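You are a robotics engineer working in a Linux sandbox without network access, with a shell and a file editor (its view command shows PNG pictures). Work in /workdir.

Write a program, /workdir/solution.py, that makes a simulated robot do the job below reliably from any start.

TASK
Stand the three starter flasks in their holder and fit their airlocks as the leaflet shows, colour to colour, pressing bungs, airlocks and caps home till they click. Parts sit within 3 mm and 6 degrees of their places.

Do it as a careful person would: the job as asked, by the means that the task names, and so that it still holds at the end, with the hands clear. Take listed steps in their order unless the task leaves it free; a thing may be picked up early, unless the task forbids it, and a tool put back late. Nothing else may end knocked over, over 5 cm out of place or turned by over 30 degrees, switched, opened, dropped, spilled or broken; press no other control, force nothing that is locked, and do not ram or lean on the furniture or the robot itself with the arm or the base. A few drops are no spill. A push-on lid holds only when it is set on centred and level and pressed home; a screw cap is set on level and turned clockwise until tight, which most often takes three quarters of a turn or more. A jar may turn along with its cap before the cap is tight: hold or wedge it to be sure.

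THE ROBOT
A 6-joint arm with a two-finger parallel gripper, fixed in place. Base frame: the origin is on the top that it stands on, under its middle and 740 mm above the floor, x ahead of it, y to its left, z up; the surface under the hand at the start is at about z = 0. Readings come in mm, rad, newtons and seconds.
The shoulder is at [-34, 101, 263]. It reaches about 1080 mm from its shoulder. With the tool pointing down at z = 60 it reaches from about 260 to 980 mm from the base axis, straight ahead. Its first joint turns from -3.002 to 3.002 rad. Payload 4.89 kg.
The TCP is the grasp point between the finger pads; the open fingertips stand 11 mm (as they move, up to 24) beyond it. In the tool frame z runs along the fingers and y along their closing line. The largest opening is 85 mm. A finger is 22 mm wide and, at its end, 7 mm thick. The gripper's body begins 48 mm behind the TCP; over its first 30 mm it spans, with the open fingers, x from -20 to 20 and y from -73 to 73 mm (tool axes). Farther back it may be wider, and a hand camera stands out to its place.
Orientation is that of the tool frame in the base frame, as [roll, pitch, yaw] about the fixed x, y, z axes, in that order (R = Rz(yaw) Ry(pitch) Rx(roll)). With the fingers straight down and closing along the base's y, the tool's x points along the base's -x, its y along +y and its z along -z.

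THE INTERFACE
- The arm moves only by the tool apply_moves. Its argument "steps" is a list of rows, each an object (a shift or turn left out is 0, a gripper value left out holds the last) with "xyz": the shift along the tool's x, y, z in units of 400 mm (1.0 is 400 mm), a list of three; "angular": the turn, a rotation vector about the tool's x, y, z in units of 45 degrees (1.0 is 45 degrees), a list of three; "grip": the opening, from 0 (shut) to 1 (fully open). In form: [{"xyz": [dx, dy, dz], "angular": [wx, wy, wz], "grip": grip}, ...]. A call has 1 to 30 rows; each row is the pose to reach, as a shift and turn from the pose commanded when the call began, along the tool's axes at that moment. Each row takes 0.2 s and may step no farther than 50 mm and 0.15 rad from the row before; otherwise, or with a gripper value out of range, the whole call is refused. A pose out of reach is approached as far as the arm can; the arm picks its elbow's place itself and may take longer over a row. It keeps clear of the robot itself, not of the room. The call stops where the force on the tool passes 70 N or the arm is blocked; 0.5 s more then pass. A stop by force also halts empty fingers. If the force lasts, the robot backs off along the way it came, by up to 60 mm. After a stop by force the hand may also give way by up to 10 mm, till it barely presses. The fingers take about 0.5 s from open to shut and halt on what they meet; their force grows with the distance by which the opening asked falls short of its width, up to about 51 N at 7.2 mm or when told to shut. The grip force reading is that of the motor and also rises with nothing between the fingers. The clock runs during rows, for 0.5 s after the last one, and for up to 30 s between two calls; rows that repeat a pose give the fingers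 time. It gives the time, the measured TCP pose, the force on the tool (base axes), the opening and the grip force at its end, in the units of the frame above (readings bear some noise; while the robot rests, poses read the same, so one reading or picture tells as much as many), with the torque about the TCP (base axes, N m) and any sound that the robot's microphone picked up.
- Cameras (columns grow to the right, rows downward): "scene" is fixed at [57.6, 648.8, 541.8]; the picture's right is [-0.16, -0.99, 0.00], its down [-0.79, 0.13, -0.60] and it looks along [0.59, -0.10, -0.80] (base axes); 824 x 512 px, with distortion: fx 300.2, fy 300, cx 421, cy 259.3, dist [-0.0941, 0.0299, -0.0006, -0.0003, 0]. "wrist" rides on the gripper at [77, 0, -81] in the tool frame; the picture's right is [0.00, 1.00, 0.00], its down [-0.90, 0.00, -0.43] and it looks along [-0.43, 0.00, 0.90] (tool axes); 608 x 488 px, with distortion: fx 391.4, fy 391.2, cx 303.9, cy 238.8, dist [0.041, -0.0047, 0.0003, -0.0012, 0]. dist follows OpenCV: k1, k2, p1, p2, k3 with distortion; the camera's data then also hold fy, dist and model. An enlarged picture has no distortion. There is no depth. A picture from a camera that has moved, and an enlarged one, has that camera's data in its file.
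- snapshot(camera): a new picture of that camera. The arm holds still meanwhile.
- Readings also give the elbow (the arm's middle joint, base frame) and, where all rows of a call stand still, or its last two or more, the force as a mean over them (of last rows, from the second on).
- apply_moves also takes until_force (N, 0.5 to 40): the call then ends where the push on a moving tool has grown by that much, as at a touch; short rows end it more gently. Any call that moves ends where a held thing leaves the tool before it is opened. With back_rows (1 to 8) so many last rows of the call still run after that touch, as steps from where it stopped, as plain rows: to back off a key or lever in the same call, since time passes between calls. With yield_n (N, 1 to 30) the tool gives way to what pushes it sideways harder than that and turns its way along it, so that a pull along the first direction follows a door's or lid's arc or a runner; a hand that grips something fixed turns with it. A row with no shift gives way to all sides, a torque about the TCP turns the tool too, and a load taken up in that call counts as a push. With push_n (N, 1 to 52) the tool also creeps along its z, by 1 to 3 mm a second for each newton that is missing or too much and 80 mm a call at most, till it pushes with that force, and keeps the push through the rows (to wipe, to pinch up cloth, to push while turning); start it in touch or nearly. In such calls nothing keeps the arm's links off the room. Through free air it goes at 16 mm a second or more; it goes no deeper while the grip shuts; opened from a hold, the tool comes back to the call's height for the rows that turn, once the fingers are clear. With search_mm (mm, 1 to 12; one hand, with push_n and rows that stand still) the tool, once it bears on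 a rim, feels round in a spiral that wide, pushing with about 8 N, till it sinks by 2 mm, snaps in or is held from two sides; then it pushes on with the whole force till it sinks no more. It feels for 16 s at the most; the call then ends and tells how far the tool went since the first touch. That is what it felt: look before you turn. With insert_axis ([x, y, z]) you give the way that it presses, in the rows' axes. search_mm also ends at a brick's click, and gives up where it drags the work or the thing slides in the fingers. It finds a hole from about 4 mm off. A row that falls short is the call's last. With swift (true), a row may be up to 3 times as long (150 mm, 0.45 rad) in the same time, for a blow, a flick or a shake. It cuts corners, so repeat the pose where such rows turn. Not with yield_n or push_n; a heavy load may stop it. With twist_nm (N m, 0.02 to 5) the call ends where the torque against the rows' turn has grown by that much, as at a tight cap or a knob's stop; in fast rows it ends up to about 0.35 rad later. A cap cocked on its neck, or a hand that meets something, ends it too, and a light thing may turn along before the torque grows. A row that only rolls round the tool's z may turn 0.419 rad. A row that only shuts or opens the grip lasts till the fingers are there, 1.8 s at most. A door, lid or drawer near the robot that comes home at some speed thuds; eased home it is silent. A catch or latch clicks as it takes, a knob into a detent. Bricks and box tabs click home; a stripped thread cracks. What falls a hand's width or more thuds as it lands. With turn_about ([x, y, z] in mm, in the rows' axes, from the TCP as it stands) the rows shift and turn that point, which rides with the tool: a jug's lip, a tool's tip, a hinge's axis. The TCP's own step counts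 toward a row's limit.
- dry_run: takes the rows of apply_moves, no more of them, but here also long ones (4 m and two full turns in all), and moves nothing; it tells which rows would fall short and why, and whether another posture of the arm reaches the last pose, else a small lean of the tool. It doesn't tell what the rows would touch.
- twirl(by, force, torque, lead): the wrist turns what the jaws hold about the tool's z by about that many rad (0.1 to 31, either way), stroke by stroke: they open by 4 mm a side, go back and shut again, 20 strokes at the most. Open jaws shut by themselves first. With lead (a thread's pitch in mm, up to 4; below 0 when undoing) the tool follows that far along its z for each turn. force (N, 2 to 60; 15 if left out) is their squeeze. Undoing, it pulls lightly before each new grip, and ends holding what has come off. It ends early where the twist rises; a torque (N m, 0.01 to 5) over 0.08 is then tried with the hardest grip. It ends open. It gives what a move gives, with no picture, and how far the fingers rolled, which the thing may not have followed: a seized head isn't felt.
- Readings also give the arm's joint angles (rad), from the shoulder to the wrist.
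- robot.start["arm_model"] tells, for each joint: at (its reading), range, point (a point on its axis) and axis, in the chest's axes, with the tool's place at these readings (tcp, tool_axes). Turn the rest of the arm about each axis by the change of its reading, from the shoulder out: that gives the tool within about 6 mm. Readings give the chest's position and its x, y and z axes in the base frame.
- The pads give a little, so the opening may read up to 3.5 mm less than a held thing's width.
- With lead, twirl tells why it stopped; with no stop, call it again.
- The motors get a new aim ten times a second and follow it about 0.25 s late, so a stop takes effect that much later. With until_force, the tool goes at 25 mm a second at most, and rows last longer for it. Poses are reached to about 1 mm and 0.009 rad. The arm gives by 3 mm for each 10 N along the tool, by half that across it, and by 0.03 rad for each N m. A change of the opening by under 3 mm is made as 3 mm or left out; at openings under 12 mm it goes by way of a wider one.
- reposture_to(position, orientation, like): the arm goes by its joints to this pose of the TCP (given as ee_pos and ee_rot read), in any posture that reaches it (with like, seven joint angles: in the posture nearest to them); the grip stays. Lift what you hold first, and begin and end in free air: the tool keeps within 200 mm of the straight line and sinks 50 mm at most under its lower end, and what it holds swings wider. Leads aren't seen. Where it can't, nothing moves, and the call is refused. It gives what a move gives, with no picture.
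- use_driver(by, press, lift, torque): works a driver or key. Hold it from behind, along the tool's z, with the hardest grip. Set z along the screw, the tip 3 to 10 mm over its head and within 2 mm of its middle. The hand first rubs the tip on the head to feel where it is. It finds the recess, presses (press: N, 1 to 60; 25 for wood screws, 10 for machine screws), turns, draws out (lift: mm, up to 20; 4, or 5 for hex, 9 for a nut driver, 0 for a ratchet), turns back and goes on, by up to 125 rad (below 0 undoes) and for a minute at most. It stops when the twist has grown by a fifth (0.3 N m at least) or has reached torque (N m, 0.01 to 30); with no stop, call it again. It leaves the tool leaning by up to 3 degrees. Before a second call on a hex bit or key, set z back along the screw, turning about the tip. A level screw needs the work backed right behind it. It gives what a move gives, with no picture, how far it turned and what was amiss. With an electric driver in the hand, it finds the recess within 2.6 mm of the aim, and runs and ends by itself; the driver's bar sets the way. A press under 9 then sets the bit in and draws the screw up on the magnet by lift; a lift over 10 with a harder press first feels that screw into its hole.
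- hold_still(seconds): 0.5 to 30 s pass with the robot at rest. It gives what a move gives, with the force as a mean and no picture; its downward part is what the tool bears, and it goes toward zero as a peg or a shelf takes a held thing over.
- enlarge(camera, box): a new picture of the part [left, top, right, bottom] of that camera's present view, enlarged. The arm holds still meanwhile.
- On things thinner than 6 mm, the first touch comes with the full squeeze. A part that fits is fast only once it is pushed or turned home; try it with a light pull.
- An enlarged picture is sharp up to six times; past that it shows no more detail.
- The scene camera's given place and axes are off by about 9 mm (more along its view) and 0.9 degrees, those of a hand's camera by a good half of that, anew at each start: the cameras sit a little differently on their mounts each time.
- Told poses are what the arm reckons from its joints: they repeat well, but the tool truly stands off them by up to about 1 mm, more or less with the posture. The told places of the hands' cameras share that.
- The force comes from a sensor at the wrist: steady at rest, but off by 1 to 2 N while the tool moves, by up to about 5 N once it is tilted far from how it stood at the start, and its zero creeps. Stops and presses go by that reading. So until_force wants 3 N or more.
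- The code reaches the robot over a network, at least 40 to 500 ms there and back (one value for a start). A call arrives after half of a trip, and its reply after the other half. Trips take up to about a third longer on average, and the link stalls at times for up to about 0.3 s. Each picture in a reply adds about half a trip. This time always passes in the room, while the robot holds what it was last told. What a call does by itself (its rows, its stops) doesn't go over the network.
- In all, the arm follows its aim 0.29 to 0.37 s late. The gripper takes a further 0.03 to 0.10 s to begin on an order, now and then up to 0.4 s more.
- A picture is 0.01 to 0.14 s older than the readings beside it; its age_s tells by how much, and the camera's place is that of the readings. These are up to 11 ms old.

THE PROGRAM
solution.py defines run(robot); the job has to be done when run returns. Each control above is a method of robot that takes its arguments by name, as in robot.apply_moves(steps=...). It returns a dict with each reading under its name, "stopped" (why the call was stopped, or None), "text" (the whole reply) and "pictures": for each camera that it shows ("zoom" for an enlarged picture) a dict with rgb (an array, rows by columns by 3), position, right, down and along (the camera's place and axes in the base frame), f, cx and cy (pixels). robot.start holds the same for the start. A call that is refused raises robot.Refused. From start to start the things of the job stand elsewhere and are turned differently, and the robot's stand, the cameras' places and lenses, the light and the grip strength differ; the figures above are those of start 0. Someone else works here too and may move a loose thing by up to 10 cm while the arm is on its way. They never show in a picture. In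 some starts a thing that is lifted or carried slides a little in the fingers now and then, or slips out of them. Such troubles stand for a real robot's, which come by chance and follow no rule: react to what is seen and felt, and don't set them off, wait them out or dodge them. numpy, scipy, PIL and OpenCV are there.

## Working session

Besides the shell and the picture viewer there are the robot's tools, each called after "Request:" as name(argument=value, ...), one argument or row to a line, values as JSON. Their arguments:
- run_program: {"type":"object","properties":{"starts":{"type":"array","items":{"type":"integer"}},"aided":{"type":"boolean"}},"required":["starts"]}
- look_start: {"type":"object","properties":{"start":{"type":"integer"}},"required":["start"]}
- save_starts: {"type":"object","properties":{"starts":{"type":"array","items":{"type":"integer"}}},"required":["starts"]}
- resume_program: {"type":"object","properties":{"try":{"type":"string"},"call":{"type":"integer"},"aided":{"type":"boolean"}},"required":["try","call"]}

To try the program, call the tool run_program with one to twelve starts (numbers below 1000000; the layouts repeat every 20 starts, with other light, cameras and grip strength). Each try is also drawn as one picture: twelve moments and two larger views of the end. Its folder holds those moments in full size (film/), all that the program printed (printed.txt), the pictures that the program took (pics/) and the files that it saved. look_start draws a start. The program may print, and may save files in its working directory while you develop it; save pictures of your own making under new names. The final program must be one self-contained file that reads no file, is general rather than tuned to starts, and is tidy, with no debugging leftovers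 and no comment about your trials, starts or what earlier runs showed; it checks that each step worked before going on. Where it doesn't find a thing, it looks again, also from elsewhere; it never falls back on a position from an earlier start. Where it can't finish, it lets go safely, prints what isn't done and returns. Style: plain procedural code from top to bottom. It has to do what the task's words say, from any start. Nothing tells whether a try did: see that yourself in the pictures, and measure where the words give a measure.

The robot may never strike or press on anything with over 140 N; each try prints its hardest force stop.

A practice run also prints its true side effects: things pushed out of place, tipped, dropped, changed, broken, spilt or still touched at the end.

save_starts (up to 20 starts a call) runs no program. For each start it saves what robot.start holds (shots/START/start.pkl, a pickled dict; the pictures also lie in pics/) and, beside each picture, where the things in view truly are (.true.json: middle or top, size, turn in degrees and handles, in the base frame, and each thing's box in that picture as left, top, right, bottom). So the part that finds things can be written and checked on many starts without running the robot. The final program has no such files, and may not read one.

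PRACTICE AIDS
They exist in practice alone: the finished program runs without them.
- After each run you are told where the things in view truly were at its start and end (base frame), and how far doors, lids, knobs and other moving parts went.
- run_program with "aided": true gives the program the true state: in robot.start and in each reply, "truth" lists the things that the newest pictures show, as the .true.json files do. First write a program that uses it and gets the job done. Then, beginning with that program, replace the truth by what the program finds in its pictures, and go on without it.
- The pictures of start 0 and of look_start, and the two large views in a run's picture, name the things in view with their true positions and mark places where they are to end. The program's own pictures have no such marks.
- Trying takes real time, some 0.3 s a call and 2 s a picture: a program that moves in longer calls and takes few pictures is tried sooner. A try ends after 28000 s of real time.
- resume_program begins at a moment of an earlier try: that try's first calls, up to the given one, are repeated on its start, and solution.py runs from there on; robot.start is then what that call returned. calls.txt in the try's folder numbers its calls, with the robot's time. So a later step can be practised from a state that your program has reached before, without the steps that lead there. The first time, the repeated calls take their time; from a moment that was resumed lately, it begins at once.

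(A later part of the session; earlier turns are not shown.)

View /workdir/tmp/b.png

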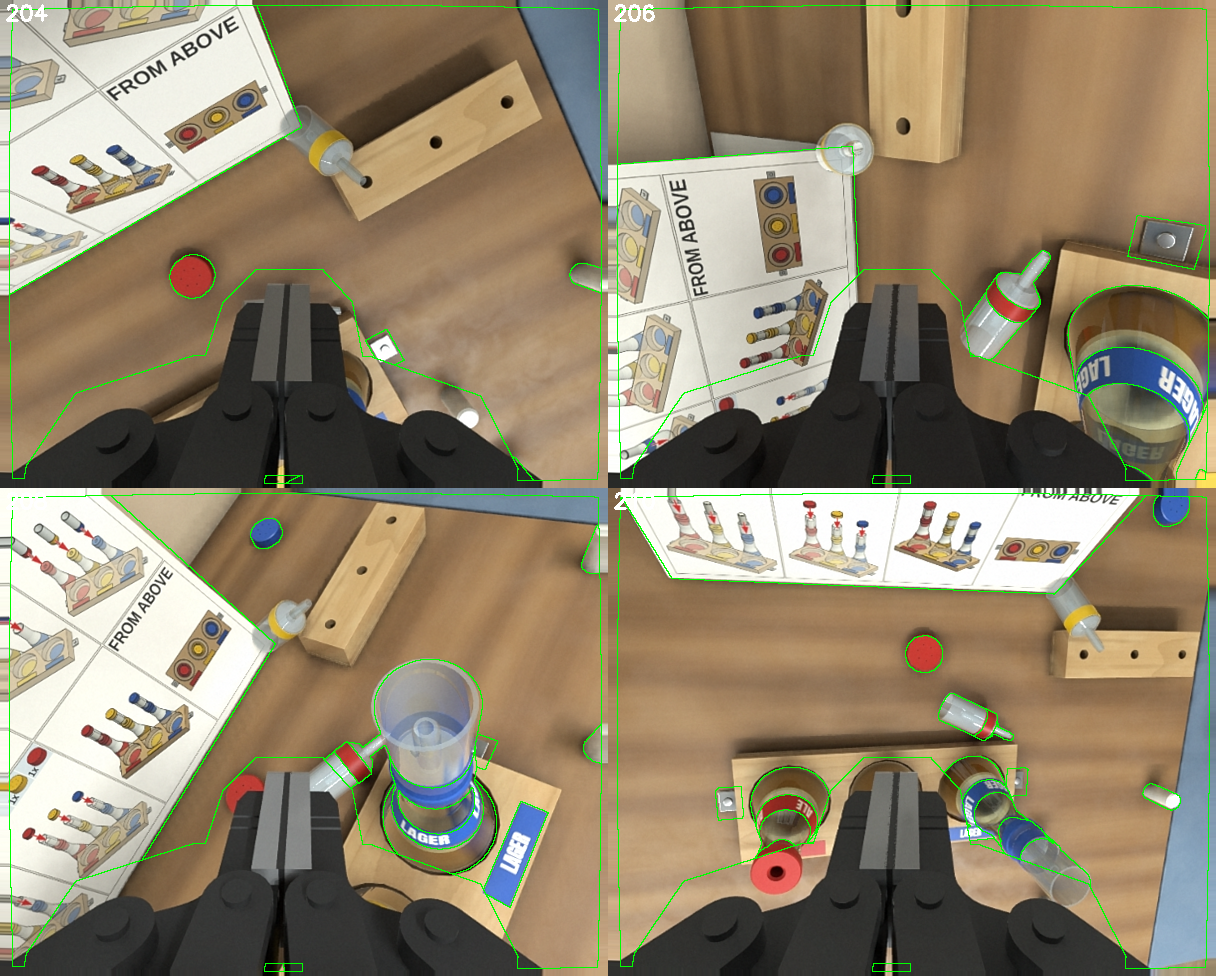

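View /workdir/tmp/a.png

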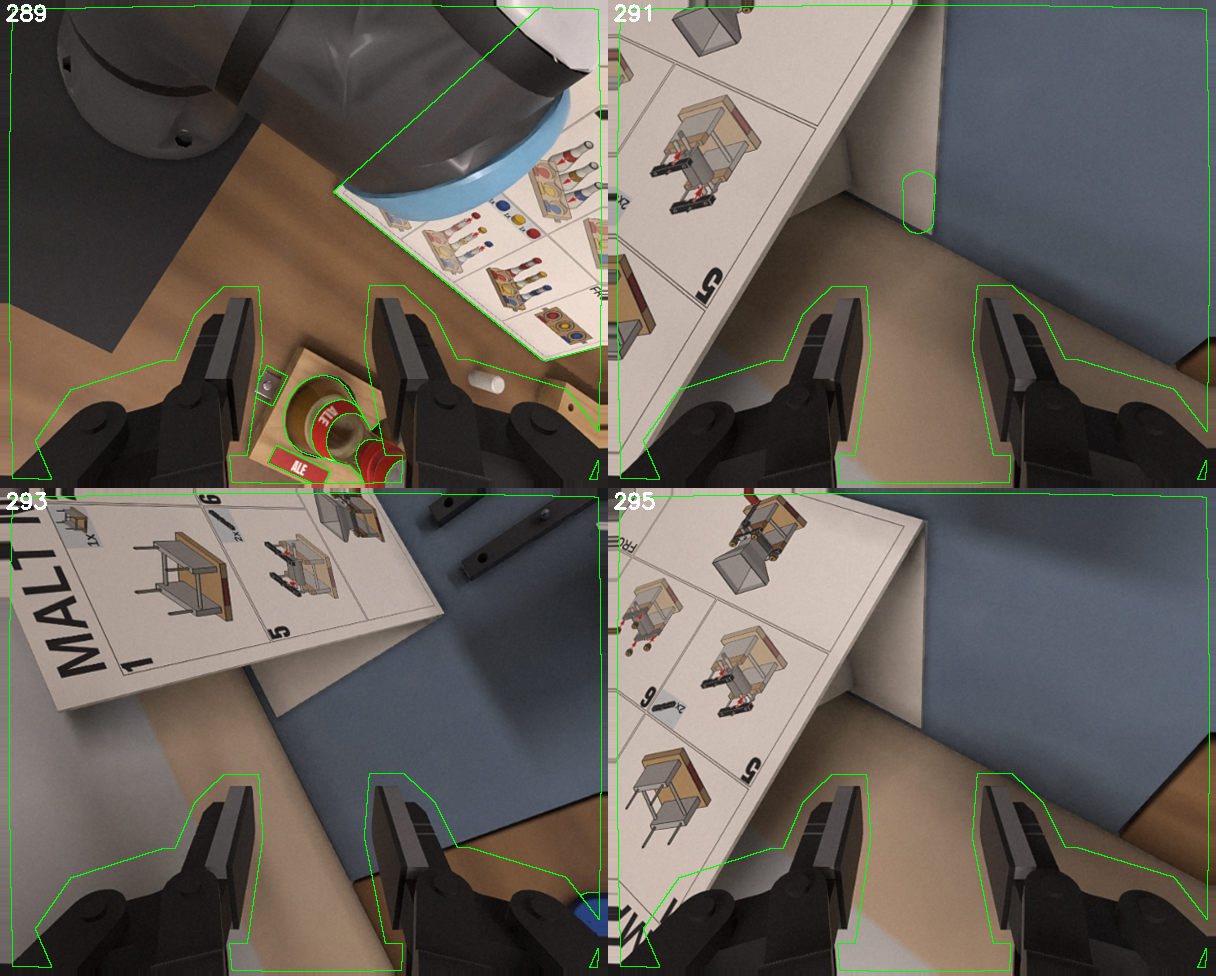

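```bash
cd /workdir && wc -l dev/*.py && cat dev/p5_job.py
```

```text
    79 dev/base0.py
   105 dev/dev.py
    20 dev/e1.py
    44 dev/e2.py
    19 dev/e3.py
   306 dev/p1_geometry.py
   203 dev/p2_motion.py
   533 dev/p3_vision.py
   187 dev/p4_plan.py
   508 dev/p5_job.py
    38 dev/survey0.py
    34 dev/x_exp.py
    36 dev/x_shapes.py
     3 dev/x_survey.py
  2115 total


# ---------------------------------------------------------------- looking about

# Places on the bench, in the holder's axes, whose views together cover it.
BENCH_VIEWS = ((-240, -130), (30, -140), (300, -130), (300, 210), (30, 130), (-240, 210))
SEEN = 0.3  # the least likeness of a part that is where it is thought to be


def view(target, distance, earlier=(), along=None):
    """A list with a picture of a place, taken from another side than the earlier ones; empty if there is no way."""
    sides = [unit(camera(pic)[0] - target) for pic in earlier]
    for nearness in (1, 0.8):
        try:
            travel(*viewpoint(target, nearness * distance, sides, along))
        except Trouble:
            continue
        return [take_picture()]
    return []


def view_bench(earlier=()):
    places = [to_world(S.holder, (x, y, 0)) for x, y in BENCH_VIEWS]
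    pics = []
    while places:
        nearest = int(np.argmin([np.linalg.norm(place - S.p) for place in places]))
        pics += view(places.pop(nearest), 480, earlier)
    return pics


def locate_holder():
    """Find the holder from afar, with either camera and from ever higher up, and then from close by."""
    for attempt in range(6):
        name = ("scene", "wrist")[attempt % 2]
        slide(np.r_[S.p[:2], max(S.p[2], 360 + 20 * attempt)], step=ROW_MM)
        far = classify(prepare(S.robot.snapshot(camera=name)["pictures"][name], name == "wrist"), S.cast)
        fit, S.holder = find_holder([far])
        if fit > 0.1:
            adjust([far], [on_table(S.holder)], (4, 3, 2))
            close = view(S.holder["o"], 480)
            fit, S.holder = find_holder(close or [far], cell=5.0)
            if fit > 0.25:
                adjust(close or [far], [on_table(S.holder, 20)], (14, 8, 4) if close else (4, 3, 2))
                return close
    raise Trouble("the holder was not found")


def survey():
    """Find the holder, the parts and the fixtures, and how the camera sits on the hand."""
    close = locate_holder()
    S.doubt = 15.0
    wide = view_bench()
    for _ in range(2):
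        close += view(S.holder["o"], 340, close)
    pics = wide + close
    if len(pics) < 2:
        raise Trouble("the arm could not look over the bench")
    table = top_view(pics, [chroma(pic) for pic in pics], to_world(S.holder, grid_of((-380, -300), (400, 180), 0, 10.0)))
    S.cast = np.median(table.reshape(-1, 2), 0) - TABLE_CHROMA
    for pic in pics:
        classify(pic, S.cast)
    adjust(pics, [on_table(S.holder)], (14, 10, 6, 3, 2), calibrate=True)
    S.mount_slack = 2.0
    find_fixtures(pics)
    S.parts = [dict(new_thing(kind, colour, S.holder["o"], np.eye(3)), state="lost", failures=0, moves=0)
               for kind in ("flask", "bung", "cap", "airlock", "bell") for colour in COLOURS]
    found = [part for part in S.parts if find_part(pics, part)]
    adjust(pics, [on_table(S.holder)] + [at_rest(part) for part in found], (4, 3, 2), calibrate=True)
    if len(found) < len(S.parts):
        pics += view_bench(wide)
        for part in S.parts:
            if part["state"] == "lost":
                find_part(pics, part)
    S.keep_out, S.doubt = BENCH_GEAR, 0.0


def look_along(part):
    """See which way round a bell or a cap is, from one of its ends."""
    if part["kind"] in ("bell", "cap"):
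        for pic in view(middle_of(part), 280, along=axis_of(part)):
            adjust([pic], [at_rest(part)], (10, 5, 3, 2))
            tell_ends(pic, part)


def search(part, fallen=True):
    """Look for a part round the place where it was, on its seat if it was over that, and then all over the bench."""
    last, part["state"] = middle_of(part), "lost"
    pics = []
    for distance in (400, 340, 440):
        pics += view(last * (1, 1, 0), distance, pics)
        if len(pics) > 1 and find_part(pics, part, last, fallen):
            break
    else:
        over_seat = np.linalg.norm(to_local(seat_of(part), last)[:2]) < 50
        if not (over_seat and find_on_seat(part) or find_part(view_bench(pics) + pics, part, None, True)):
            raise Trouble("it was not found")
    look_along(part)


def shows_bell(pics, seat):
    """Whether the bright top of a bell shows inside an airlock."""
    light = [[sample(pic["light"], project(pic, to_world(seat, circle(r, length_of(seat), 24)))[None]) for pic in pics]
             for r in (5, 15)]
    return np.median(light[0]) > 1.15 * np.median(light[1])


def find_on_seat(part):
    """See whether a part has dropped onto its own seat."""
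    if part["kind"] == "flask" or part_named(STEPS[STEPS.index(part["kind"]) - 1], part["colour"])["state"] != "fitted":
        return False
    seat = seat_of(part)
    pics = view(on_axis(seat, length_of(seat)), 240)
    if part["kind"] == "bell":
        part.update(seat, state="fitted" if pics and shows_bell(pics, seat) else "lost")
    elif pics:
        pics += view(middle_of(seat), 240, pics)
        part.update(seat, o=on_axis(seat, ENTRY[part["kind"]] / 2), state="seated")
        adjust(pics, [freedom([part], part["o"], seat["R"], (1, 1, 6), (0.05, 0.05, 0))], (16, 8, 4, 2))
        if weigh(*likeness(pics, part)) < SEEN:
            part["state"] = "lost"
    return part["state"] != "lost"


def look_again(part, sightings=1):
    """See in a new picture whether a loose part is still where it was seen, and else find it anew.

    The more often it was seen there, the less likeness it takes to believe that."""
    pics, before = [take_picture()], dict(part)

    def has_stayed():
        return all(np.linalg.norm(on_axis(part, h) - on_axis(before, h)) < 5 for h in (0, length_of(part)))

    adjust(pics, [at_rest(part)], (12, 6, 3, 2))
    if weigh(*likeness(pics, part)) < SEEN - 0.12 * sightings * has_stayed():
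        part.update(before)
        fallen = part["kind"] != "airlock" and not is_upright(part)
        if fallen or not find_part(pics, part, middle_of(part)):
            search(part, fallen)
            return False
    tell_ends(pics[0], part)
    return has_stayed()


def measure_column(pics, colour, lean=0.003):
    parts = column(colour)
    adjust(pics, [freedom(parts, parts[0]["o"], np.eye(3), (0.7, 0.7, 0.2), (lean, lean, 0))], (8, 4, 2, 2))


def look_at_load(part, goal):
    """Measure in one picture how the held part sits in the fingers and where the things stand that it goes into.

    That it has slid down or swung between the fingers is believed only where this fits the picture clearly better."""
    pics, start, grip = [take_picture()], dict(part), on_axis(part, S.grasp["height"])
    swung = 0.95 if S.grasp["tries"] > 1 else 0.77
    fits = []
    for drop, swing, belief in ((0, 0, 1), (5, 0, 0.92), (10, 0, 0.92), (2, 0.14, swung), (2, -0.14, swung)):
        pivot, twist, shift = grip - drop * UP, turn(swing * S.R[:, 1]), 3 if drop else 1.5
        part.update(o=pivot + twist @ (start["o"] - grip), R=twist @ start["R"])
        group = freedom([part], pivot, S.R, (shift, 0.5, shift), (0.005, 0.06 if swing else 0.005, 0.005))
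        fits.append((belief * (adjust(pics, [group], (12, 6, 3, 2))[0] + 20), dict(part)))
    part.update(max(fits, key=lambda fit: fit[0])[1])
    S.grasp.update(o=(part["o"] - S.p) @ S.R, R=S.R.T @ part["R"])
    if goal["state"] == "fitted" and part["kind"] != "flask":
        measure_column(pics, part["colour"])


# ---------------------------------------------------------------- handling

GIVE = np.array([0.2, 0.2, 0.4])  # mm for each N, along the tool's axes
ENTRY = {"flask": 16.0, "bung": 20.0, "airlock": 28.0, "bell": 60.0, "cap": 9.0}  # how far a part goes into or over its seat
PLAY = {"bung": 2.0, "airlock": 1.1, "cap": 0.9}  # how far off its seat a part still finds its way
PRESS = 62.0  # the hardest push for a click


def fills_hand(grasp):
    return max(grasp["width"] - 12, 4) < S.width < grasp["width"] + 5


def check_hold():
    if not fills_hand(S.grasp):
        raise Trouble("it slipped from the fingers")


def back_off():
    """Leave the close quarters that the hand has gone into."""
    way, S.way_out = S.way_out, None
    if way is not None:
        slide(S.aim_p + way, step=17)


def pick_up(part, goals):
    """Take a part in a grasp that suits one of the goals; gives that goal."""
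    for sightings in range(1, 7):
        plan = plan_move(part, goals)
        if plan is None:
            raise Trouble("there is no room to take it")
        grasp, pick, goal = plan
        p, R = hand_pose(part, grasp, pick["spin"])
        S.opening = pick["opening"]
        travel(p + pick["away"], R)
        if look_again(part, sightings):
            break
    else:
        raise Trouble("it is not where it was seen")
    p, R = hand_pose(part, grasp, pick["spin"])
    steer(p + 0.5 * pick["away"], R, step=18)
    S.way_out = pick["away"]
    if not steer(p, R, until_force=8):
        raise Trouble("the fingers met something")
    set_opening(0)
    if not fills_hand(grasp):
        set_opening(pick["opening"])
        raise Trouble("the fingers did not take it")
    S.grasp = dict(grasp, o=grasp["o"] + (p - S.p) @ S.R * (1, 0, 1), tries=0, origin=dict(part))
    S.held, S.way_out, part["state"] = part, HOVER * pick["out"], "held"
    back_off()
    check_hold()
    return goal


def bring(pose, *heights, **options):
    """Take the held part straight to one height over a pose after the other, with the least turn of the hand."""
    R = align(axis_of(S.held), axis_of(pose)) @ S.R
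    out = axis_of(pose) if pose["state"] == "fitted" else UP
    poses = [(S.aim_p, S.aim_R)]
    for height in heights:
        p = pose["o"] + height * out - R @ S.grasp["o"]
        poses += straight(*poses[-1], p + S.aim_p - S.p, R @ S.R.T @ S.aim_R, 20)
    return send(poses[1:], **options)


def carry(part, goal):
    """Bring the held part over its goal, true to it by sight; gives the pose at which to let go, and the way off."""
    S.grasp["tries"] += 1
    for _ in range(4):
        pose = release_pose(S.grasp, seat_of(part) if goal["state"] == "fitted" else goal)
        place = plan_reach(part, pose, S.grasp)
        if place is None:
            raise Trouble("there is no room to put it down")
        p, R = hand_pose(pose, S.grasp, place["spin"])
        travel(p + HOVER * place["out"], R)
        check_hold()
        before = part["o"]
        look_at_load(part, goal)
        if np.linalg.norm(part["o"] - before) < 5:
            break
    S.way_out = HOVER * place["out"]
    return release_pose(S.grasp, seat_of(part) if goal["state"] == "fitted" else goal), place


def height_over(pose):
    return (S.held["o"] - pose["o"]) @ axis_of(pose)


def press(axis, rest):
    """Press along an axis, harder step by step and with no force across it, till it clicks."""
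    for force in np.linspace(0, PRESS, 9)[1:]:
        if S.clicked or not slide(S.aim_p + S.R @ (GIVE * ((S.force - rest - force * axis) @ S.R))):
            break


def feel_in(part, seat):
    """Lower the held part into its seat. Where it meets the rim, try the likeliest spot that is left."""
    entry, play = ENTRY[part["kind"]], PLAY[part["kind"]]
    grid = grid_of((-8, -4), (8.1, 4.1), 0, 1 / 3).reshape(-1, 3)
    chances = np.exp(-np.linalg.norm(grid / (1.5, 0.8, 1), axis=1))  # the fingers hold it truest along their closing line
    nearby = np.exp(-(np.linalg.norm(grid[:, None] - grid, axis=-1) / play) ** 4)
    spots = seat["o"] + grid[:, :2] @ [np.cross(S.R[:, 1], axis_of(seat)), S.R[:, 1]]
    for _ in range(12):
        spot = dict(seat, o=spots[np.argmax(nearby @ chances)])
        bring(spot, height_over(seat) + 1.5, height_over(seat) + 1, -6, until_force=5)
        check_hold()
        if S.clicked or height_over(seat) < entry - 4:
            return
        if height_over(seat) > entry + 6:
            break
        chances *= 1 - 0.9 * nearby[np.linalg.norm(spots - part["o"], axis=1).argmin()]
    raise Trouble("it did not go in")


def settle(seat):
    """A flask has sixteen flats and sinks deepest at one turn for each: set it down at several turns to find that.

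    Where it has to lean, its foot is swung to the pocket's wall on the low side as it goes down."""
    axis, pivot, p, R = axis_of(seat), S.held["o"], S.aim_p, S.aim_R
    swing = turn(0.35 * np.cross(axis, UP))

    def height_at(spin, deepest):
        twist = turn(spin * axis)
        turned, lifted = pivot + twist @ (p - pivot), S.aim_p + (p - S.aim_p) @ axis * axis
        send([(lifted, S.aim_R)] * 2 + straight(lifted, S.aim_R, turned, twist @ R, 20)
             + [(turned - depth * axis, twist @ R) for depth in (0, 7, 12)]
             + [(turned - depth * axis, swing @ twist @ R) for depth in (13, 15, 18, deepest, deepest)])
        check_hold()
        return height_over(seat)

    spins, heights = np.array([-3, -1, 1, 3]) * np.pi / 64, []
    for spin in spins:
        heights.append(height_at(spin, 19))
        if axis[2] > 0.999 and len(heights) > 1 and max(heights[-2:]) < min(heights[-2:] + [1]) + 0.4:
            return  # twice it came down equally far: it stands on the pocket's floor
    if height_at(np.angle(-np.array(heights) @ np.exp(16j * spins)) / 16, 21) > min(heights) + 0.5:
        height_at(spins[np.argmin(heights)], 21)


def let_go(place):
    """Open the fingers and draw back."""
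    S.held["state"] = "loose"
    S.held = S.grasp = None
    set_opening(place["opening"])
    S.way_out = place["away"]
    back_off()


def check_column(part):
    """See that a part stands where it belongs, on a flask that stands in its pocket."""
    kind, part["state"] = part["kind"], "fitted"
    pics, expected = [take_picture()], middle_of(part)
    measure_column(pics, part["colour"], {"flask": 0.008, "bung": 0.02}.get(kind, 0.003))
    if kind == "flask" and np.linalg.norm(middle_of(part) - expected) > min(3 + part["failures"], 6):
        part["state"] = "loose"
        raise Trouble("it does not stand well in its pocket")
    if not (shows_bell(pics, part) if kind == "bell" else colour_shown(pics[0], part) > 0.2):
        part["state"] = "loose"
        raise Trouble("it is not to be seen in its place")


def fit(part):
    """Take a part to its seat, press it home and check it."""
    kind = part["kind"]
    if S.held is None:
        pick_up(part, [seat_of(part)])
    seat, place = carry(part, seat_of(part))
    bring(seat_of(part), ENTRY[kind] + 5)
    rest, S.clicked = S.force, False
    if kind == "bell":
        for pose, heights in ((seat_of(part), (ENTRY[kind] + 4, 40)), (seat, [1]), (seat, [0])):
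            if not bring(pose, *heights, until_force=4):
                break
    elif kind == "flask":
        if not bring(seat, ENTRY[kind] + 4, ENTRY[kind] - 5, until_force=8):
            raise Trouble("it did not go in")
        bring(seat, ENTRY[kind])
        settle(seat)
    else:
        feel_in(part, seat)
        press(axis_of(seat), rest)
    if kind != "bell":
        slide(S.p)  # ease off without dragging it aside
    check_hold()
    if kind == "bell" and height_over(seat) > 4:
        raise Trouble("it did not go in")
    let_go(place)
    part.update(seat_of(part), state="seated")
    if kind in ("flask", "bell") or S.clicked:
        check_column(part)


def press_down(part):
    """Press a part that rests on its seat home with the fingertips."""
    seat = seat_of(part)
    pushes = grasps_for(part, [(HOLDS[part["kind"]][0][0], length_of(part), 0, (0, 12, 24, 36, 48), 0)])
    ways = [(push, way) for push in pushes if (way := plan_reach(part, seat, push))]
    if not ways:
        raise Trouble("there is no room to press it")
    push, way = min(ways, key=lambda pair: pair[0]["cost"] + pair[1]["cost"])
    p, R = hand_pose(seat, push, way["spin"])
    S.opening = 25.0
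    travel(p + HOVER * axis_of(seat), R)
    rest, S.clicked, S.way_out = S.force, False, way["away"]
    steer(p - 5 * axis_of(seat), R, until_force=5)
    press(axis_of(seat), rest)
    slide(S.p + 6 * axis_of(seat))
    back_off()
    if not S.clicked:
        raise Trouble("it did not click")
    part.update(seat)
    check_column(part)


def move_aside(part):
    """Put a part down on a free spot of the table, or else back where it was taken from."""
    spots = free_spots(part)
    if S.held is None:
        spots = [pick_up(part, spots)]
    spot, place = carry(part, next((spot for spot in spots if plan_reach(part, spot, S.grasp)), S.grasp["origin"]))
    bring(spot, 12)
    bring(spot, -6, until_force=4)
    check_hold()
    let_go(place)
    part.update(spot, failures=part["failures"], moves=part["moves"] + 1)
    look_again(part)
    look_along(part)


def make_room(part):
    """Move a part aside if that is easy, and else the nearest loose one that can be taken."""
    part["failures"] += 1
    gaps = [(distance_to(part, to_world(other, skin(other))).min(), other) for other in S.parts
            if other["state"] == "loose" and other is not part and other["moves"] < 2]
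    neighbours = [(other, np.inf) for gap, other in sorted(gaps, key=lambda pair: pair[0]) if gap < 70]
    for other, most in [(part, 140)] + neighbours + [(part, np.inf)]:
        if plan_move(other, free_spots(other), most) is not None:
            return move_aside(other)
    raise Trouble("there is no room to take it")


def recover(part):
    """After a step has failed, get the hand clear; a part that it doesn't hold has to be looked for anew."""
    if S.held is not None and not fills_hand(S.grasp):
        part, S.held, S.grasp = S.held, None, None
        S.way_out = 40 * UP
    back_off()
    if S.held is None and part["state"] not in ("seated", "fitted"):
        part["state"] = "lost"


# ---------------------------------------------------------------- the job

TRIES = 10
FAULTS = (Trouble, ValueError, cv2.error)  # a measurement can also fail for want of anything to measure


def begin(robot):
    S.robot, S.held, S.grasp, S.way_out, S.clicked, S.opening = robot, None, None, None, False, 85.0
    S.fixtures, S.parts, S.faces = [], [], {}
    S.keep_out, S.doubt = BENCH_GEAR + UNSEEN, 35.0  # the doubt about where the wall is
    S.mount, S.mount_slack, S.cast = np.zeros(6), 7.0, np.zeros(2)
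    S.random = np.random.default_rng(0)
    note(robot.start)
    S.aim_p, S.aim_R = S.p, S.R
    wrist = robot.start["pictures"]["wrist"]
    S.camera_place = (np.array(wrist["position"]) - S.p) @ S.R
    S.camera_axes = turn(turn_vector(np.array([wrist["right"], wrist["down"], wrist["along"]]) @ S.R))


def given_up(part):
    """Whether this part, or one that goes under it, has failed too often."""
    return any(other["colour"] == part["colour"] and other["state"] != "fitted" and other["failures"] >= TRIES
               and STEPS.index(other["kind"]) <= STEPS.index(part["kind"]) for other in S.parts)


def next_part():
    """The part to fit next: of the first step that isn't done, the one whose seat is farthest off."""
    for kind in STEPS:
        waiting = [part for part in S.parts if part["kind"] == kind and part["state"] != "fitted" and not given_up(part)]
        if waiting:
            return max(waiting, key=lambda part: (part["state"] in ("held", "seated"), np.linalg.norm(seat_of(part)["o"][:2])))
    return None


def work():
    """Fit one part after the other, and deal with whatever comes between."""
    for _ in range(100):
        part = next_part()
        if part is None and S.held is None or S.held is not None and S.held["failures"] > TRIES + 2:
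            return
        lost = [other for other in S.parts if other["state"] == "lost" and not given_up(other)]
        blocking = [other for other in S.parts if other["state"] == "loose" and other["failures"] < TRIES
                    and is_in_the_way(other)]
        if S.held is not None:
            again = S.held is part and not blocking and S.grasp["tries"] < 3 and S.grasp["firm"]
            part, action = S.held, fit if again else move_aside
        elif lost:
            part, action = lost[0], search
        elif part["state"] == "seated":
            action = press_down
        elif blocking:
            part, action = blocking[0], make_room
        else:
            plan = plan_move(part, [seat_of(part)], np.inf if part["failures"] else 200)
            action = make_room if plan is None or part["failures"] % 5 == 4 else fit
        try:
            action(part)
        except FAULTS as trouble:
            print(f"{name_of(part)}: {trouble}")
            part["failures"] += 1
            recover(part)


def finish():
    """Set down whatever is still held, take the hand clear and look the work over."""
    if S.held is not None:
        slide(S.aim_p - (S.held["o"][2] + 40) * UP, until_force=4)
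        let_go({"opening": 70, "away": -STAND_OFF * S.R[:, 2]})
    pics = view(on_axis(S.holder, 150), 430)
    if not pics:
        slide(S.aim_p + 100 * UP)
    for colour in COLOURS:
        if pics and column(colour):
            measure_column(pics, colour)
            top = max(column(colour), key=lambda part: part["o"][2])
            if colour_shown(pics[0], top) < 0.2:
                top["state"] = "lost"


def run(robot):
    begin(robot)
    try:
        survey()
        work()
    except FAULTS as trouble:
        print(f"Stopped: {trouble}.")
    if S.parts:
        finish()
    left = [f"{colour} {kind}" for kind in STEPS for colour in COLOURS
            if not S.parts or part_named(kind, colour)["state"] != "fitted"]
    print("Not done: " + ", ".join(left) if left else "All three flasks stand in the holder with their airlocks fitted.")
```

```bash
cd /workdir && cat dev/p1_geometry.py && cat tmp/ed.py && cat build.sh
```

```text
"""Stand three flasks in their holder, then fit bungs, airlocks, bells and caps, colour to colour.

Lengths are in mm, angles in rad, forces in N. A thing is a dict with its kind, its colour and its
pose: "o" is the middle of its lower end and "R" its axes, of which z runs up through it.
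"""
import types

import cv2
import numpy as np
from scipy.sparse.csgraph import dijkstra
from scipy.spatial.transform import Rotation

S = types.SimpleNamespace()  # what is known of the robot and the bench
UP = np.array([0.0, 0.0, 1.0])
COLOURS = ("red", "yellow", "blue")


class Trouble(Exception):
    """A step did not work."""


# ---------------------------------------------------------------- shapes of the things

# Each part is a stack of cones: (lower height, its radius, upper height, its radius, how it looks).
CONES = {
    "flask": [(0, 36, 10, 42.5, "glass"), (10, 42.5, 59.5, 29.45, "glass"), (59.5, 29.45, 81.6, 22.95, "colour"),
              (81.6, 22.95, 103, 17, "glass"), (103, 17, 140, 18.5, "glass")],
    "bung": [(0, 12.3, 6.8, 14.55, "colour"), (6.8, 14.55, 21, 14.55, "colour"), (21, 19.5, 31, 19.5, "colour"),
             (31, 19.5, 32, 18.5, "colour")],
    "airlock": [(0, 3.45, 8, 4.65, "grey"), (8, 4.65, 28, 4.65, "grey"), (28, 9.6, 35, 17, "grey"),
                (35, 17.65, 48.8, 17.65, "colour"), (48.8, 17.05, 94, 17.05, "grey")],
    "bell": [(0, 11, 40, 11, "grey"), (40, 11, 42, 9, "grey")],
    "cap": [(0, 20.2, 11, 20.2, "colour"), (11, 20.2, 12, 19.2, "colour")],
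}
# The outline that the hand keeps clear of: (heights, radii).
OUTLINE = {
    "flask": ((0, 8, 14, 103, 140), (36, 42.5, 42.5, 19, 19)),
    "bung": ((0, 18, 32), (14, 19.5, 19.5)),
    "airlock": ((0, 25, 33, 94), (4.5, 5, 17, 17)),
    "bell": ((0, 42), (11, 11)),
    "cap": ((0, 12), (20.2, 20.2)),
}
# A part on its side: (the rise of its axis, the height of its lower end's middle).
LYING = {"flask": (-0.18, 43.6), "bung": (0.33, 11.3), "airlock": (0, 17), "bell": (0, 11), "cap": (0, 20.2)}
PITCH, POCKET_FLOOR, HOLDER_TOP = 108.0, 6.0, 22.0
STAND_SIZE = np.array([184.0, 56.0, 36.0])
LEAFLET_WIDTH, LEAFLET_LENGTH, LEAFLET_LEAN = 420.0, 297.0, 0.47
# The holder's x runs from red to blue and its y toward the wall. The arm stays short of the wall
# and above the gear that stands at both ends of the bench: boxes as (low corner, high corner).
WALL = 440.0
BENCH_GEAR = [((470, -30, 0), (640, 160, 106)), ((640, -20, 0), (1300, 440, 275)),
              ((-1100, -360, 0), (-600, 0, 250))]
UNSEEN = [((-420, -350, 0), (640, 440, 150)), ((-340, 240, 0), (300, 440, 275))]  # until it has been looked at
WORK_AREA = ((-470.0, -345.0), (530.0, 430.0))


def unit(v):
    return v / np.linalg.norm(v, axis=-1, keepdims=True)


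def turn(rotation_vector):
    return Rotation.from_rotvec(rotation_vector).as_matrix()


def turn_vector(R):
    return Rotation.from_matrix(R).as_rotvec()


def angle_between(a, b):
    return np.arccos(np.clip(np.sum(unit(a) * unit(b), -1), -1, 1))


def align(a, b):
    """The smallest turn that takes direction a to direction b."""
    normal = np.cross(a, b)
    if np.linalg.norm(normal) < 1e-9:
        normal = np.cross(a, [0.6, 0.48, 0.64])
    return turn(unit(normal) * angle_between(a, b))


def level(yaw):
    return np.array([np.cos(yaw), np.sin(yaw), 0.0])


def lying_axis(kind, heading):
    return np.cos(LYING[kind][0]) * heading + np.sin(LYING[kind][0]) * UP


def new_thing(kind, colour, o, R):
    return {"kind": kind, "colour": colour, "o": np.array(o, float), "R": R, "state": "loose"}


def known_things():
    """All things whose place is known, but for the bells that are inside their airlocks."""
    return [S.holder] + S.fixtures + [part for part in S.parts if part["state"] != "lost"
                                      and (part["kind"], part["state"]) != ("bell", "fitted")]


def name_of(thing):
    return "bell" if thing["kind"] == "bell" else f"{thing['colour']} {thing['kind']}"


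def axis_of(thing):
    return thing["R"][:, 2]


def is_upright(thing):
    return bool(axis_of(thing)[2] > 0.95)


def yaw_of(thing):
    return np.arctan2(thing["R"][1, 0], thing["R"][0, 0])


def length_of(thing):
    return OUTLINE[thing["kind"]][0][-1]


def on_axis(thing, height):
    return thing["o"] + height * axis_of(thing)


def middle_of(thing):
    return on_axis(thing, length_of(thing) / 2)


def turned_round(thing):
    """The same thing with its ends exchanged."""
    return dict(thing, o=on_axis(thing, length_of(thing)), R=thing["R"] * (1, -1, -1))


def to_world(thing, points):
    return thing["o"] + np.asarray(points, float) @ thing["R"].T


def to_local(thing, points):
    return (points - thing["o"]) @ thing["R"]


def circle(radius, height, count):
    a = np.arange(count) * 2 * np.pi / count
    return np.stack([radius * np.cos(a), radius * np.sin(a), np.full(count, float(height))], 1)


def pocket_x(colour):
    return (COLOURS.index(colour) - 1) * PITCH


def box_distance(points, low, high):
    d = np.maximum(np.asarray(low) - points, points - np.asarray(high))
    return np.linalg.norm(np.maximum(d, 0), axis=-1) + np.minimum(d.max(-1), 0)


def distance_to(thing, points):
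    """About how far the points lie outside a thing."""
    p = to_local(thing, points)
    if thing["kind"] == "holder":
        block = box_distance(p, (-163, -69, -20), (163, 55, HOLDER_TOP))
        brackets = box_distance(p, (-185, -20, -20), (185, 20, 12))
        across = np.hypot(p[..., 0] - PITCH * np.clip(np.round(p[..., 0] / PITCH), -1, 1), p[..., 1])
        return np.maximum(np.minimum(block, brackets), np.minimum(41 - across, p[..., 2] - POCKET_FLOOR))
    if thing["kind"] == "stand":
        return box_distance(p, STAND_SIZE * (-0.5, -0.5, -1), STAND_SIZE * (0.5, 0.5, 1))
    if thing["kind"] == "leaflet":
        block = box_distance(p, (-LEAFLET_WIDTH / 2 - 4, -6, -20), (LEAFLET_WIDTH / 2 + 4, 200, 270))
        return np.maximum(block, p[..., 2] * np.sin(LEAFLET_LEAN) - p[..., 1] * np.cos(LEAFLET_LEAN) - 6)
    heights, radii = OUTLINE[thing["kind"]]
    out = np.hypot(p[..., 0], p[..., 1]) - np.interp(p[..., 2], heights, radii)
    beyond = np.maximum(-p[..., 2], p[..., 2] - heights[-1])
    return np.hypot(np.maximum(out, 0), np.maximum(beyond, 0)) + np.minimum(np.maximum(out, beyond), 0)


def is_on_bench(place, rolled):
    """Whether a part can be at a place: over the table, farther toward its ends if it has rolled, and not in the
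    robot's foot, the gear or the leaflet's pictures."""
    bench, more = to_local(S.holder, place), np.array([130.0 * rolled, 0])
    return (np.all(bench[:2] > WORK_AREA[0] - more) and np.all(bench[:2] < WORK_AREA[1] + more)
            and np.linalg.norm(place[:2]) > 135 and all(box_distance(bench, *box) > 0 for box in BENCH_GEAR)
            and all(distance_to(thing, place) > -10 for thing in S.fixtures if thing["kind"] == "leaflet"))


def skin(thing):
    """Points on a part's surface, in its own axes."""
    heights, radii = OUTLINE[thing["kind"]]
    levels = np.union1d(heights, np.arange(0, heights[-1], 24))
    return np.vstack([circle(np.interp(h, heights, radii), h, 12) for h in levels])


# ---------------------------------------------------------------- the arm

SHOULDER = np.array([60.0, 0.0, 263.0])
UPPER_ARM, FOREARM, SIDE_OFFSET, WRIST_OFFSET, TOOL_LENGTH = 425.0, 392.0, 134.0, 100.0, 242.0
PLATE = ((-135, -215, 67), (152, 132, 102))  # overhangs the robot's foot
JOINT_LOW = np.array([-2.9, -1.6, 0.16, -1.1, 0.35, -2.98])
JOINT_HIGH = np.array([2.9, 1.9, 2.8, 4.7, 2.79, 2.98])
# Balls that cover the links: (along the upper arm, along the forearm, sideways, along the wrist, radius).
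ARM_BALLS = np.array(
    [(x, 0, 138, 0, 56) for x in range(85, 426, 68)]
    + [(425, 0, n, 0, 58) for n in (50, 95)]
    + [(425, x, 7, 0, 46) for x in range(0, 393, 49)]
    + [(425, x, 10, 0, 66) for x in range(147, 393, 35)]
    + [(425, 392, 50, 0, 45), (425, 392, 95, 0, 44)]
    + [(425, 392, 134, u, 45) for u in (-20, 20, 60, 100)], float)


def arm_axes(q):
    """For rows of joint angles: the directions of the links, the TCP and the tool's axes."""
    base, shoulder, elbow, pitch, swing, roll = (q[:, i:i + 1] for i in range(6))
    ahead = np.hstack([np.cos(base), np.sin(base), 0 * base])
    side = np.cross(UP, ahead)
    upper = np.sin(shoulder) * ahead + np.cos(shoulder) * UP
    fore = np.sin(shoulder + elbow) * ahead + np.cos(shoulder + elbow) * UP
    wrist = np.cos(shoulder + elbow - pitch) * ahead - np.sin(shoulder + elbow - pitch) * UP
    z = np.cos(swing) * side + np.sin(swing) * np.cross(side, wrist)
    x = -wrist * np.cos(roll) - np.cross(z, wrist) * np.sin(roll)
    p = SHOULDER + UPPER_ARM * upper + FOREARM * fore + SIDE_OFFSET * side + WRIST_OFFSET * wrist + TOOL_LENGTH * z
    return np.stack([upper, fore, side, wrist], 1), p, np.stack([x, np.cross(z, x), z], -1)


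def joints_for(p, R):
    """Joint angles for rows of tool poses, with the elbow up; NaN where a pose is out of reach."""
    x, z = R[..., 0], R[..., 2]
    w = p - TOOL_LENGTH * z - SHOULDER
    with np.errstate(invalid="ignore"):
        base = np.arctan2(w[..., 1], w[..., 0]) - np.arcsin(SIDE_OFFSET / np.hypot(w[..., 0], w[..., 1]))
        ahead = np.stack([np.cos(base), np.sin(base), 0 * base], -1)
        dip = np.arctan2(-np.sum(z * ahead, -1), -z[..., 2])
        wrist = np.cos(dip)[..., None] * ahead - np.sin(dip)[..., None] * UP
        out, up = np.sum((w - WRIST_OFFSET * wrist) * ahead, -1), (w - WRIST_OFFSET * wrist)[..., 2]
        elbow = np.arccos((out ** 2 + up ** 2 - UPPER_ARM ** 2 - FOREARM ** 2) / (2 * UPPER_ARM * FOREARM))
        shoulder = np.arctan2(out, up) - np.arctan2(FOREARM * np.sin(elbow), UPPER_ARM + FOREARM * np.cos(elbow))
        swing = np.arccos(np.sum(z * np.cross(UP, ahead), -1))
    roll = np.arctan2(np.sum(np.cross(x, wrist) * z, -1), -np.sum(wrist * x, -1))
    q = np.stack([base, shoulder, elbow, shoulder + elbow - dip, swing, roll], -1)
    centre = (JOINT_LOW + JOINT_HIGH) / 2
    return (q - centre + np.pi) % (2 * np.pi) - np.pi + centre


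def in_range(q):
    return np.all((q >= JOINT_LOW) & (q <= JOINT_HIGH), -1)


def elbow_room(q):
    """For rows of joint angles: how much nearer to the wall the elbow, which stands out sideways, may come.

    The arm is mounted so that it can always turn while its upper arm stands upright."""
    housing = to_local(S.holder, SHOULDER + (UPPER_ARM, 0, 188, 0) @ arm_axes(q)[0])
    return max(WALL - S.doubt - 66, to_local(S.holder, SHOULDER)[1] + 189) - housing[:, 1]


def fingertip(opening):
    """How far the fingertips stand beyond the TCP."""
    return np.interp(opening, (0, 20, 30, 41, 60, 85), (23.7, 24, 23.3, 22.2, 18.6, 11))


def hand_balls(opening):
    """Balls that cover the hand, as (x, y, z, radius) in the tool's axes; the 24 of the fingers come first."""
    y, z = opening / 2, fingertip(opening)
    fingers = [(x * (11 - r), side * (y + r), z - back, r) for side in (-1, 1) for x in (-1, 0, 1)
               for back, r in ((3, 3.2), (9, 5.6), (19, 6.8), (31, 7))]
    links = [(x, side * (y + out), z - back, r) for side in (-1, 1) for x in (-7, 7)
             for out, back, r in ((11, 42, 11), (19, 54, 13))]
    knuckles = [(x, side * 44, depth, 19) for side in (-1, 1) for x in (-4, 4) for depth in (-62, -92)]
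    body = [(0, 0, -72, 26), (0, 0, -105, 41), (0, 0, -140, 43), (0, 0, -175, 44), (0, 0, -215, 44), (0, 0, -262, 45),
            (82, 0, -92, 28), (50, 0, -110, 24), (-36, 0, -88, 22), (-36, 0, -104, 22)]
    return np.array(fingers + links + knuckles + body, float)


def clearance(q, opening, held=None, touching=()):
    """For rows of joint angles: how far the fingers and their load stay from all that they aren't meant to be
    touching, and how far the rest of the arm stays from everything."""
    links, p, R = arm_axes(q)
    hand = hand_balls(opening)
    fine = 24
    if held is not None:
        points = to_world(held, skin(held))
        hand = np.vstack([np.c_[points, np.zeros(len(points))], hand])
        fine += len(points)
    hand_points = p[:, None] + hand[:, :3] @ R.transpose(0, 2, 1)
    arm_points = SHOULDER + ARM_BALLS[:, :4] @ links
    points = np.concatenate([hand_points, arm_points], 1)
    radii = np.r_[hand[:, 3], ARM_BALLS[:, 4]]

    # Gaps count several times over where the hand has to come close: to the table, and to what it handles.
    bench = to_local(S.holder, points)
    d = points[..., 2] - radii
    d[:, :fine] = 4 * d[:, :fine] + 2
    d = np.minimum(d, WALL - S.doubt - bench[..., 1] - radii)
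    for low, high in S.keep_out:
        d = np.minimum(d, box_distance(bench, low, high) - radii)
    foot = np.maximum(np.hypot(points[..., 0], points[..., 1]) - 155, points[..., 2] - 70)
    mast = np.hypot(points[..., 0] + 90, points[..., 1] + 170) - 35
    d = np.minimum(d, np.minimum.reduce([foot, box_distance(points, *PLATE), mast]) - radii)
    for thing in known_things():
        if thing is not S.held:
            handled = any(thing is other for other in touching)
            near = points[..., 2] - radii < (330 if thing["kind"] == "leaflet" else thing["o"][2] + 200)
            near[:, :fine] &= not handled
            gaps = distance_to(thing, points[near]) - radii[np.nonzero(near)[1]]
            d[near] = np.minimum(d[near], gaps * (3 if handled and thing["kind"] in CONES else 1))

    own = np.r_[:fine:5, fine:len(hand)]
    gaps = np.linalg.norm(hand_points[:, own, None] - arm_points[:, None, :16], axis=-1)
    gaps = (gaps - hand[own, 3, None] - ARM_BALLS[:16, 4]).min((1, 2))
    pedestal = (np.hypot(hand_points[..., 0] - SHOULDER[0], hand_points[..., 1]) - 75 - hand[:, 3]).min(1)
    return d[:, :fine].min(1), np.minimum.reduce([d[:, fine:].min(1), gaps - 6, pedestal])
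class Ed:
    def __init__(s,f): s.f='/workdir/dev/'+f+'.py'; s.s=open(s.f).read()
    def rep(s,a,b):
        assert s.s.count(a)==1,(s.s.count(a),a)
        s.s=s.s.replace(a,b); open(s.f,'w').write(s.s)
    def between(s,a,b,new):
        i=s.s.index(a); j=s.s.index(b,i) if b else len(s.s)
        s.s=s.s[:i]+new+s.s[j:]; open(s.f,'w').write(s.s)
#!/bin/bash
# build.sh            -> final program
# build.sh V [RESUME] [EXTRA] -> with development hooks
cd /workdir
cat dev/p1_geometry.py dev/p2_motion.py dev/p3_vision.py dev/p4_plan.py dev/p5_job.py > solution.py
if [ -n "$1" ]; then
  echo -e "\nVERBOSE = $1\nRESUME = '$2'" >> solution.py
  cat dev/dev.py >> solution.py
  if [ -n "$3" ]; then cat $3 >> solution.py; fi
fi
python -c "import ast;ast.parse(open('solution.py').read())"
```

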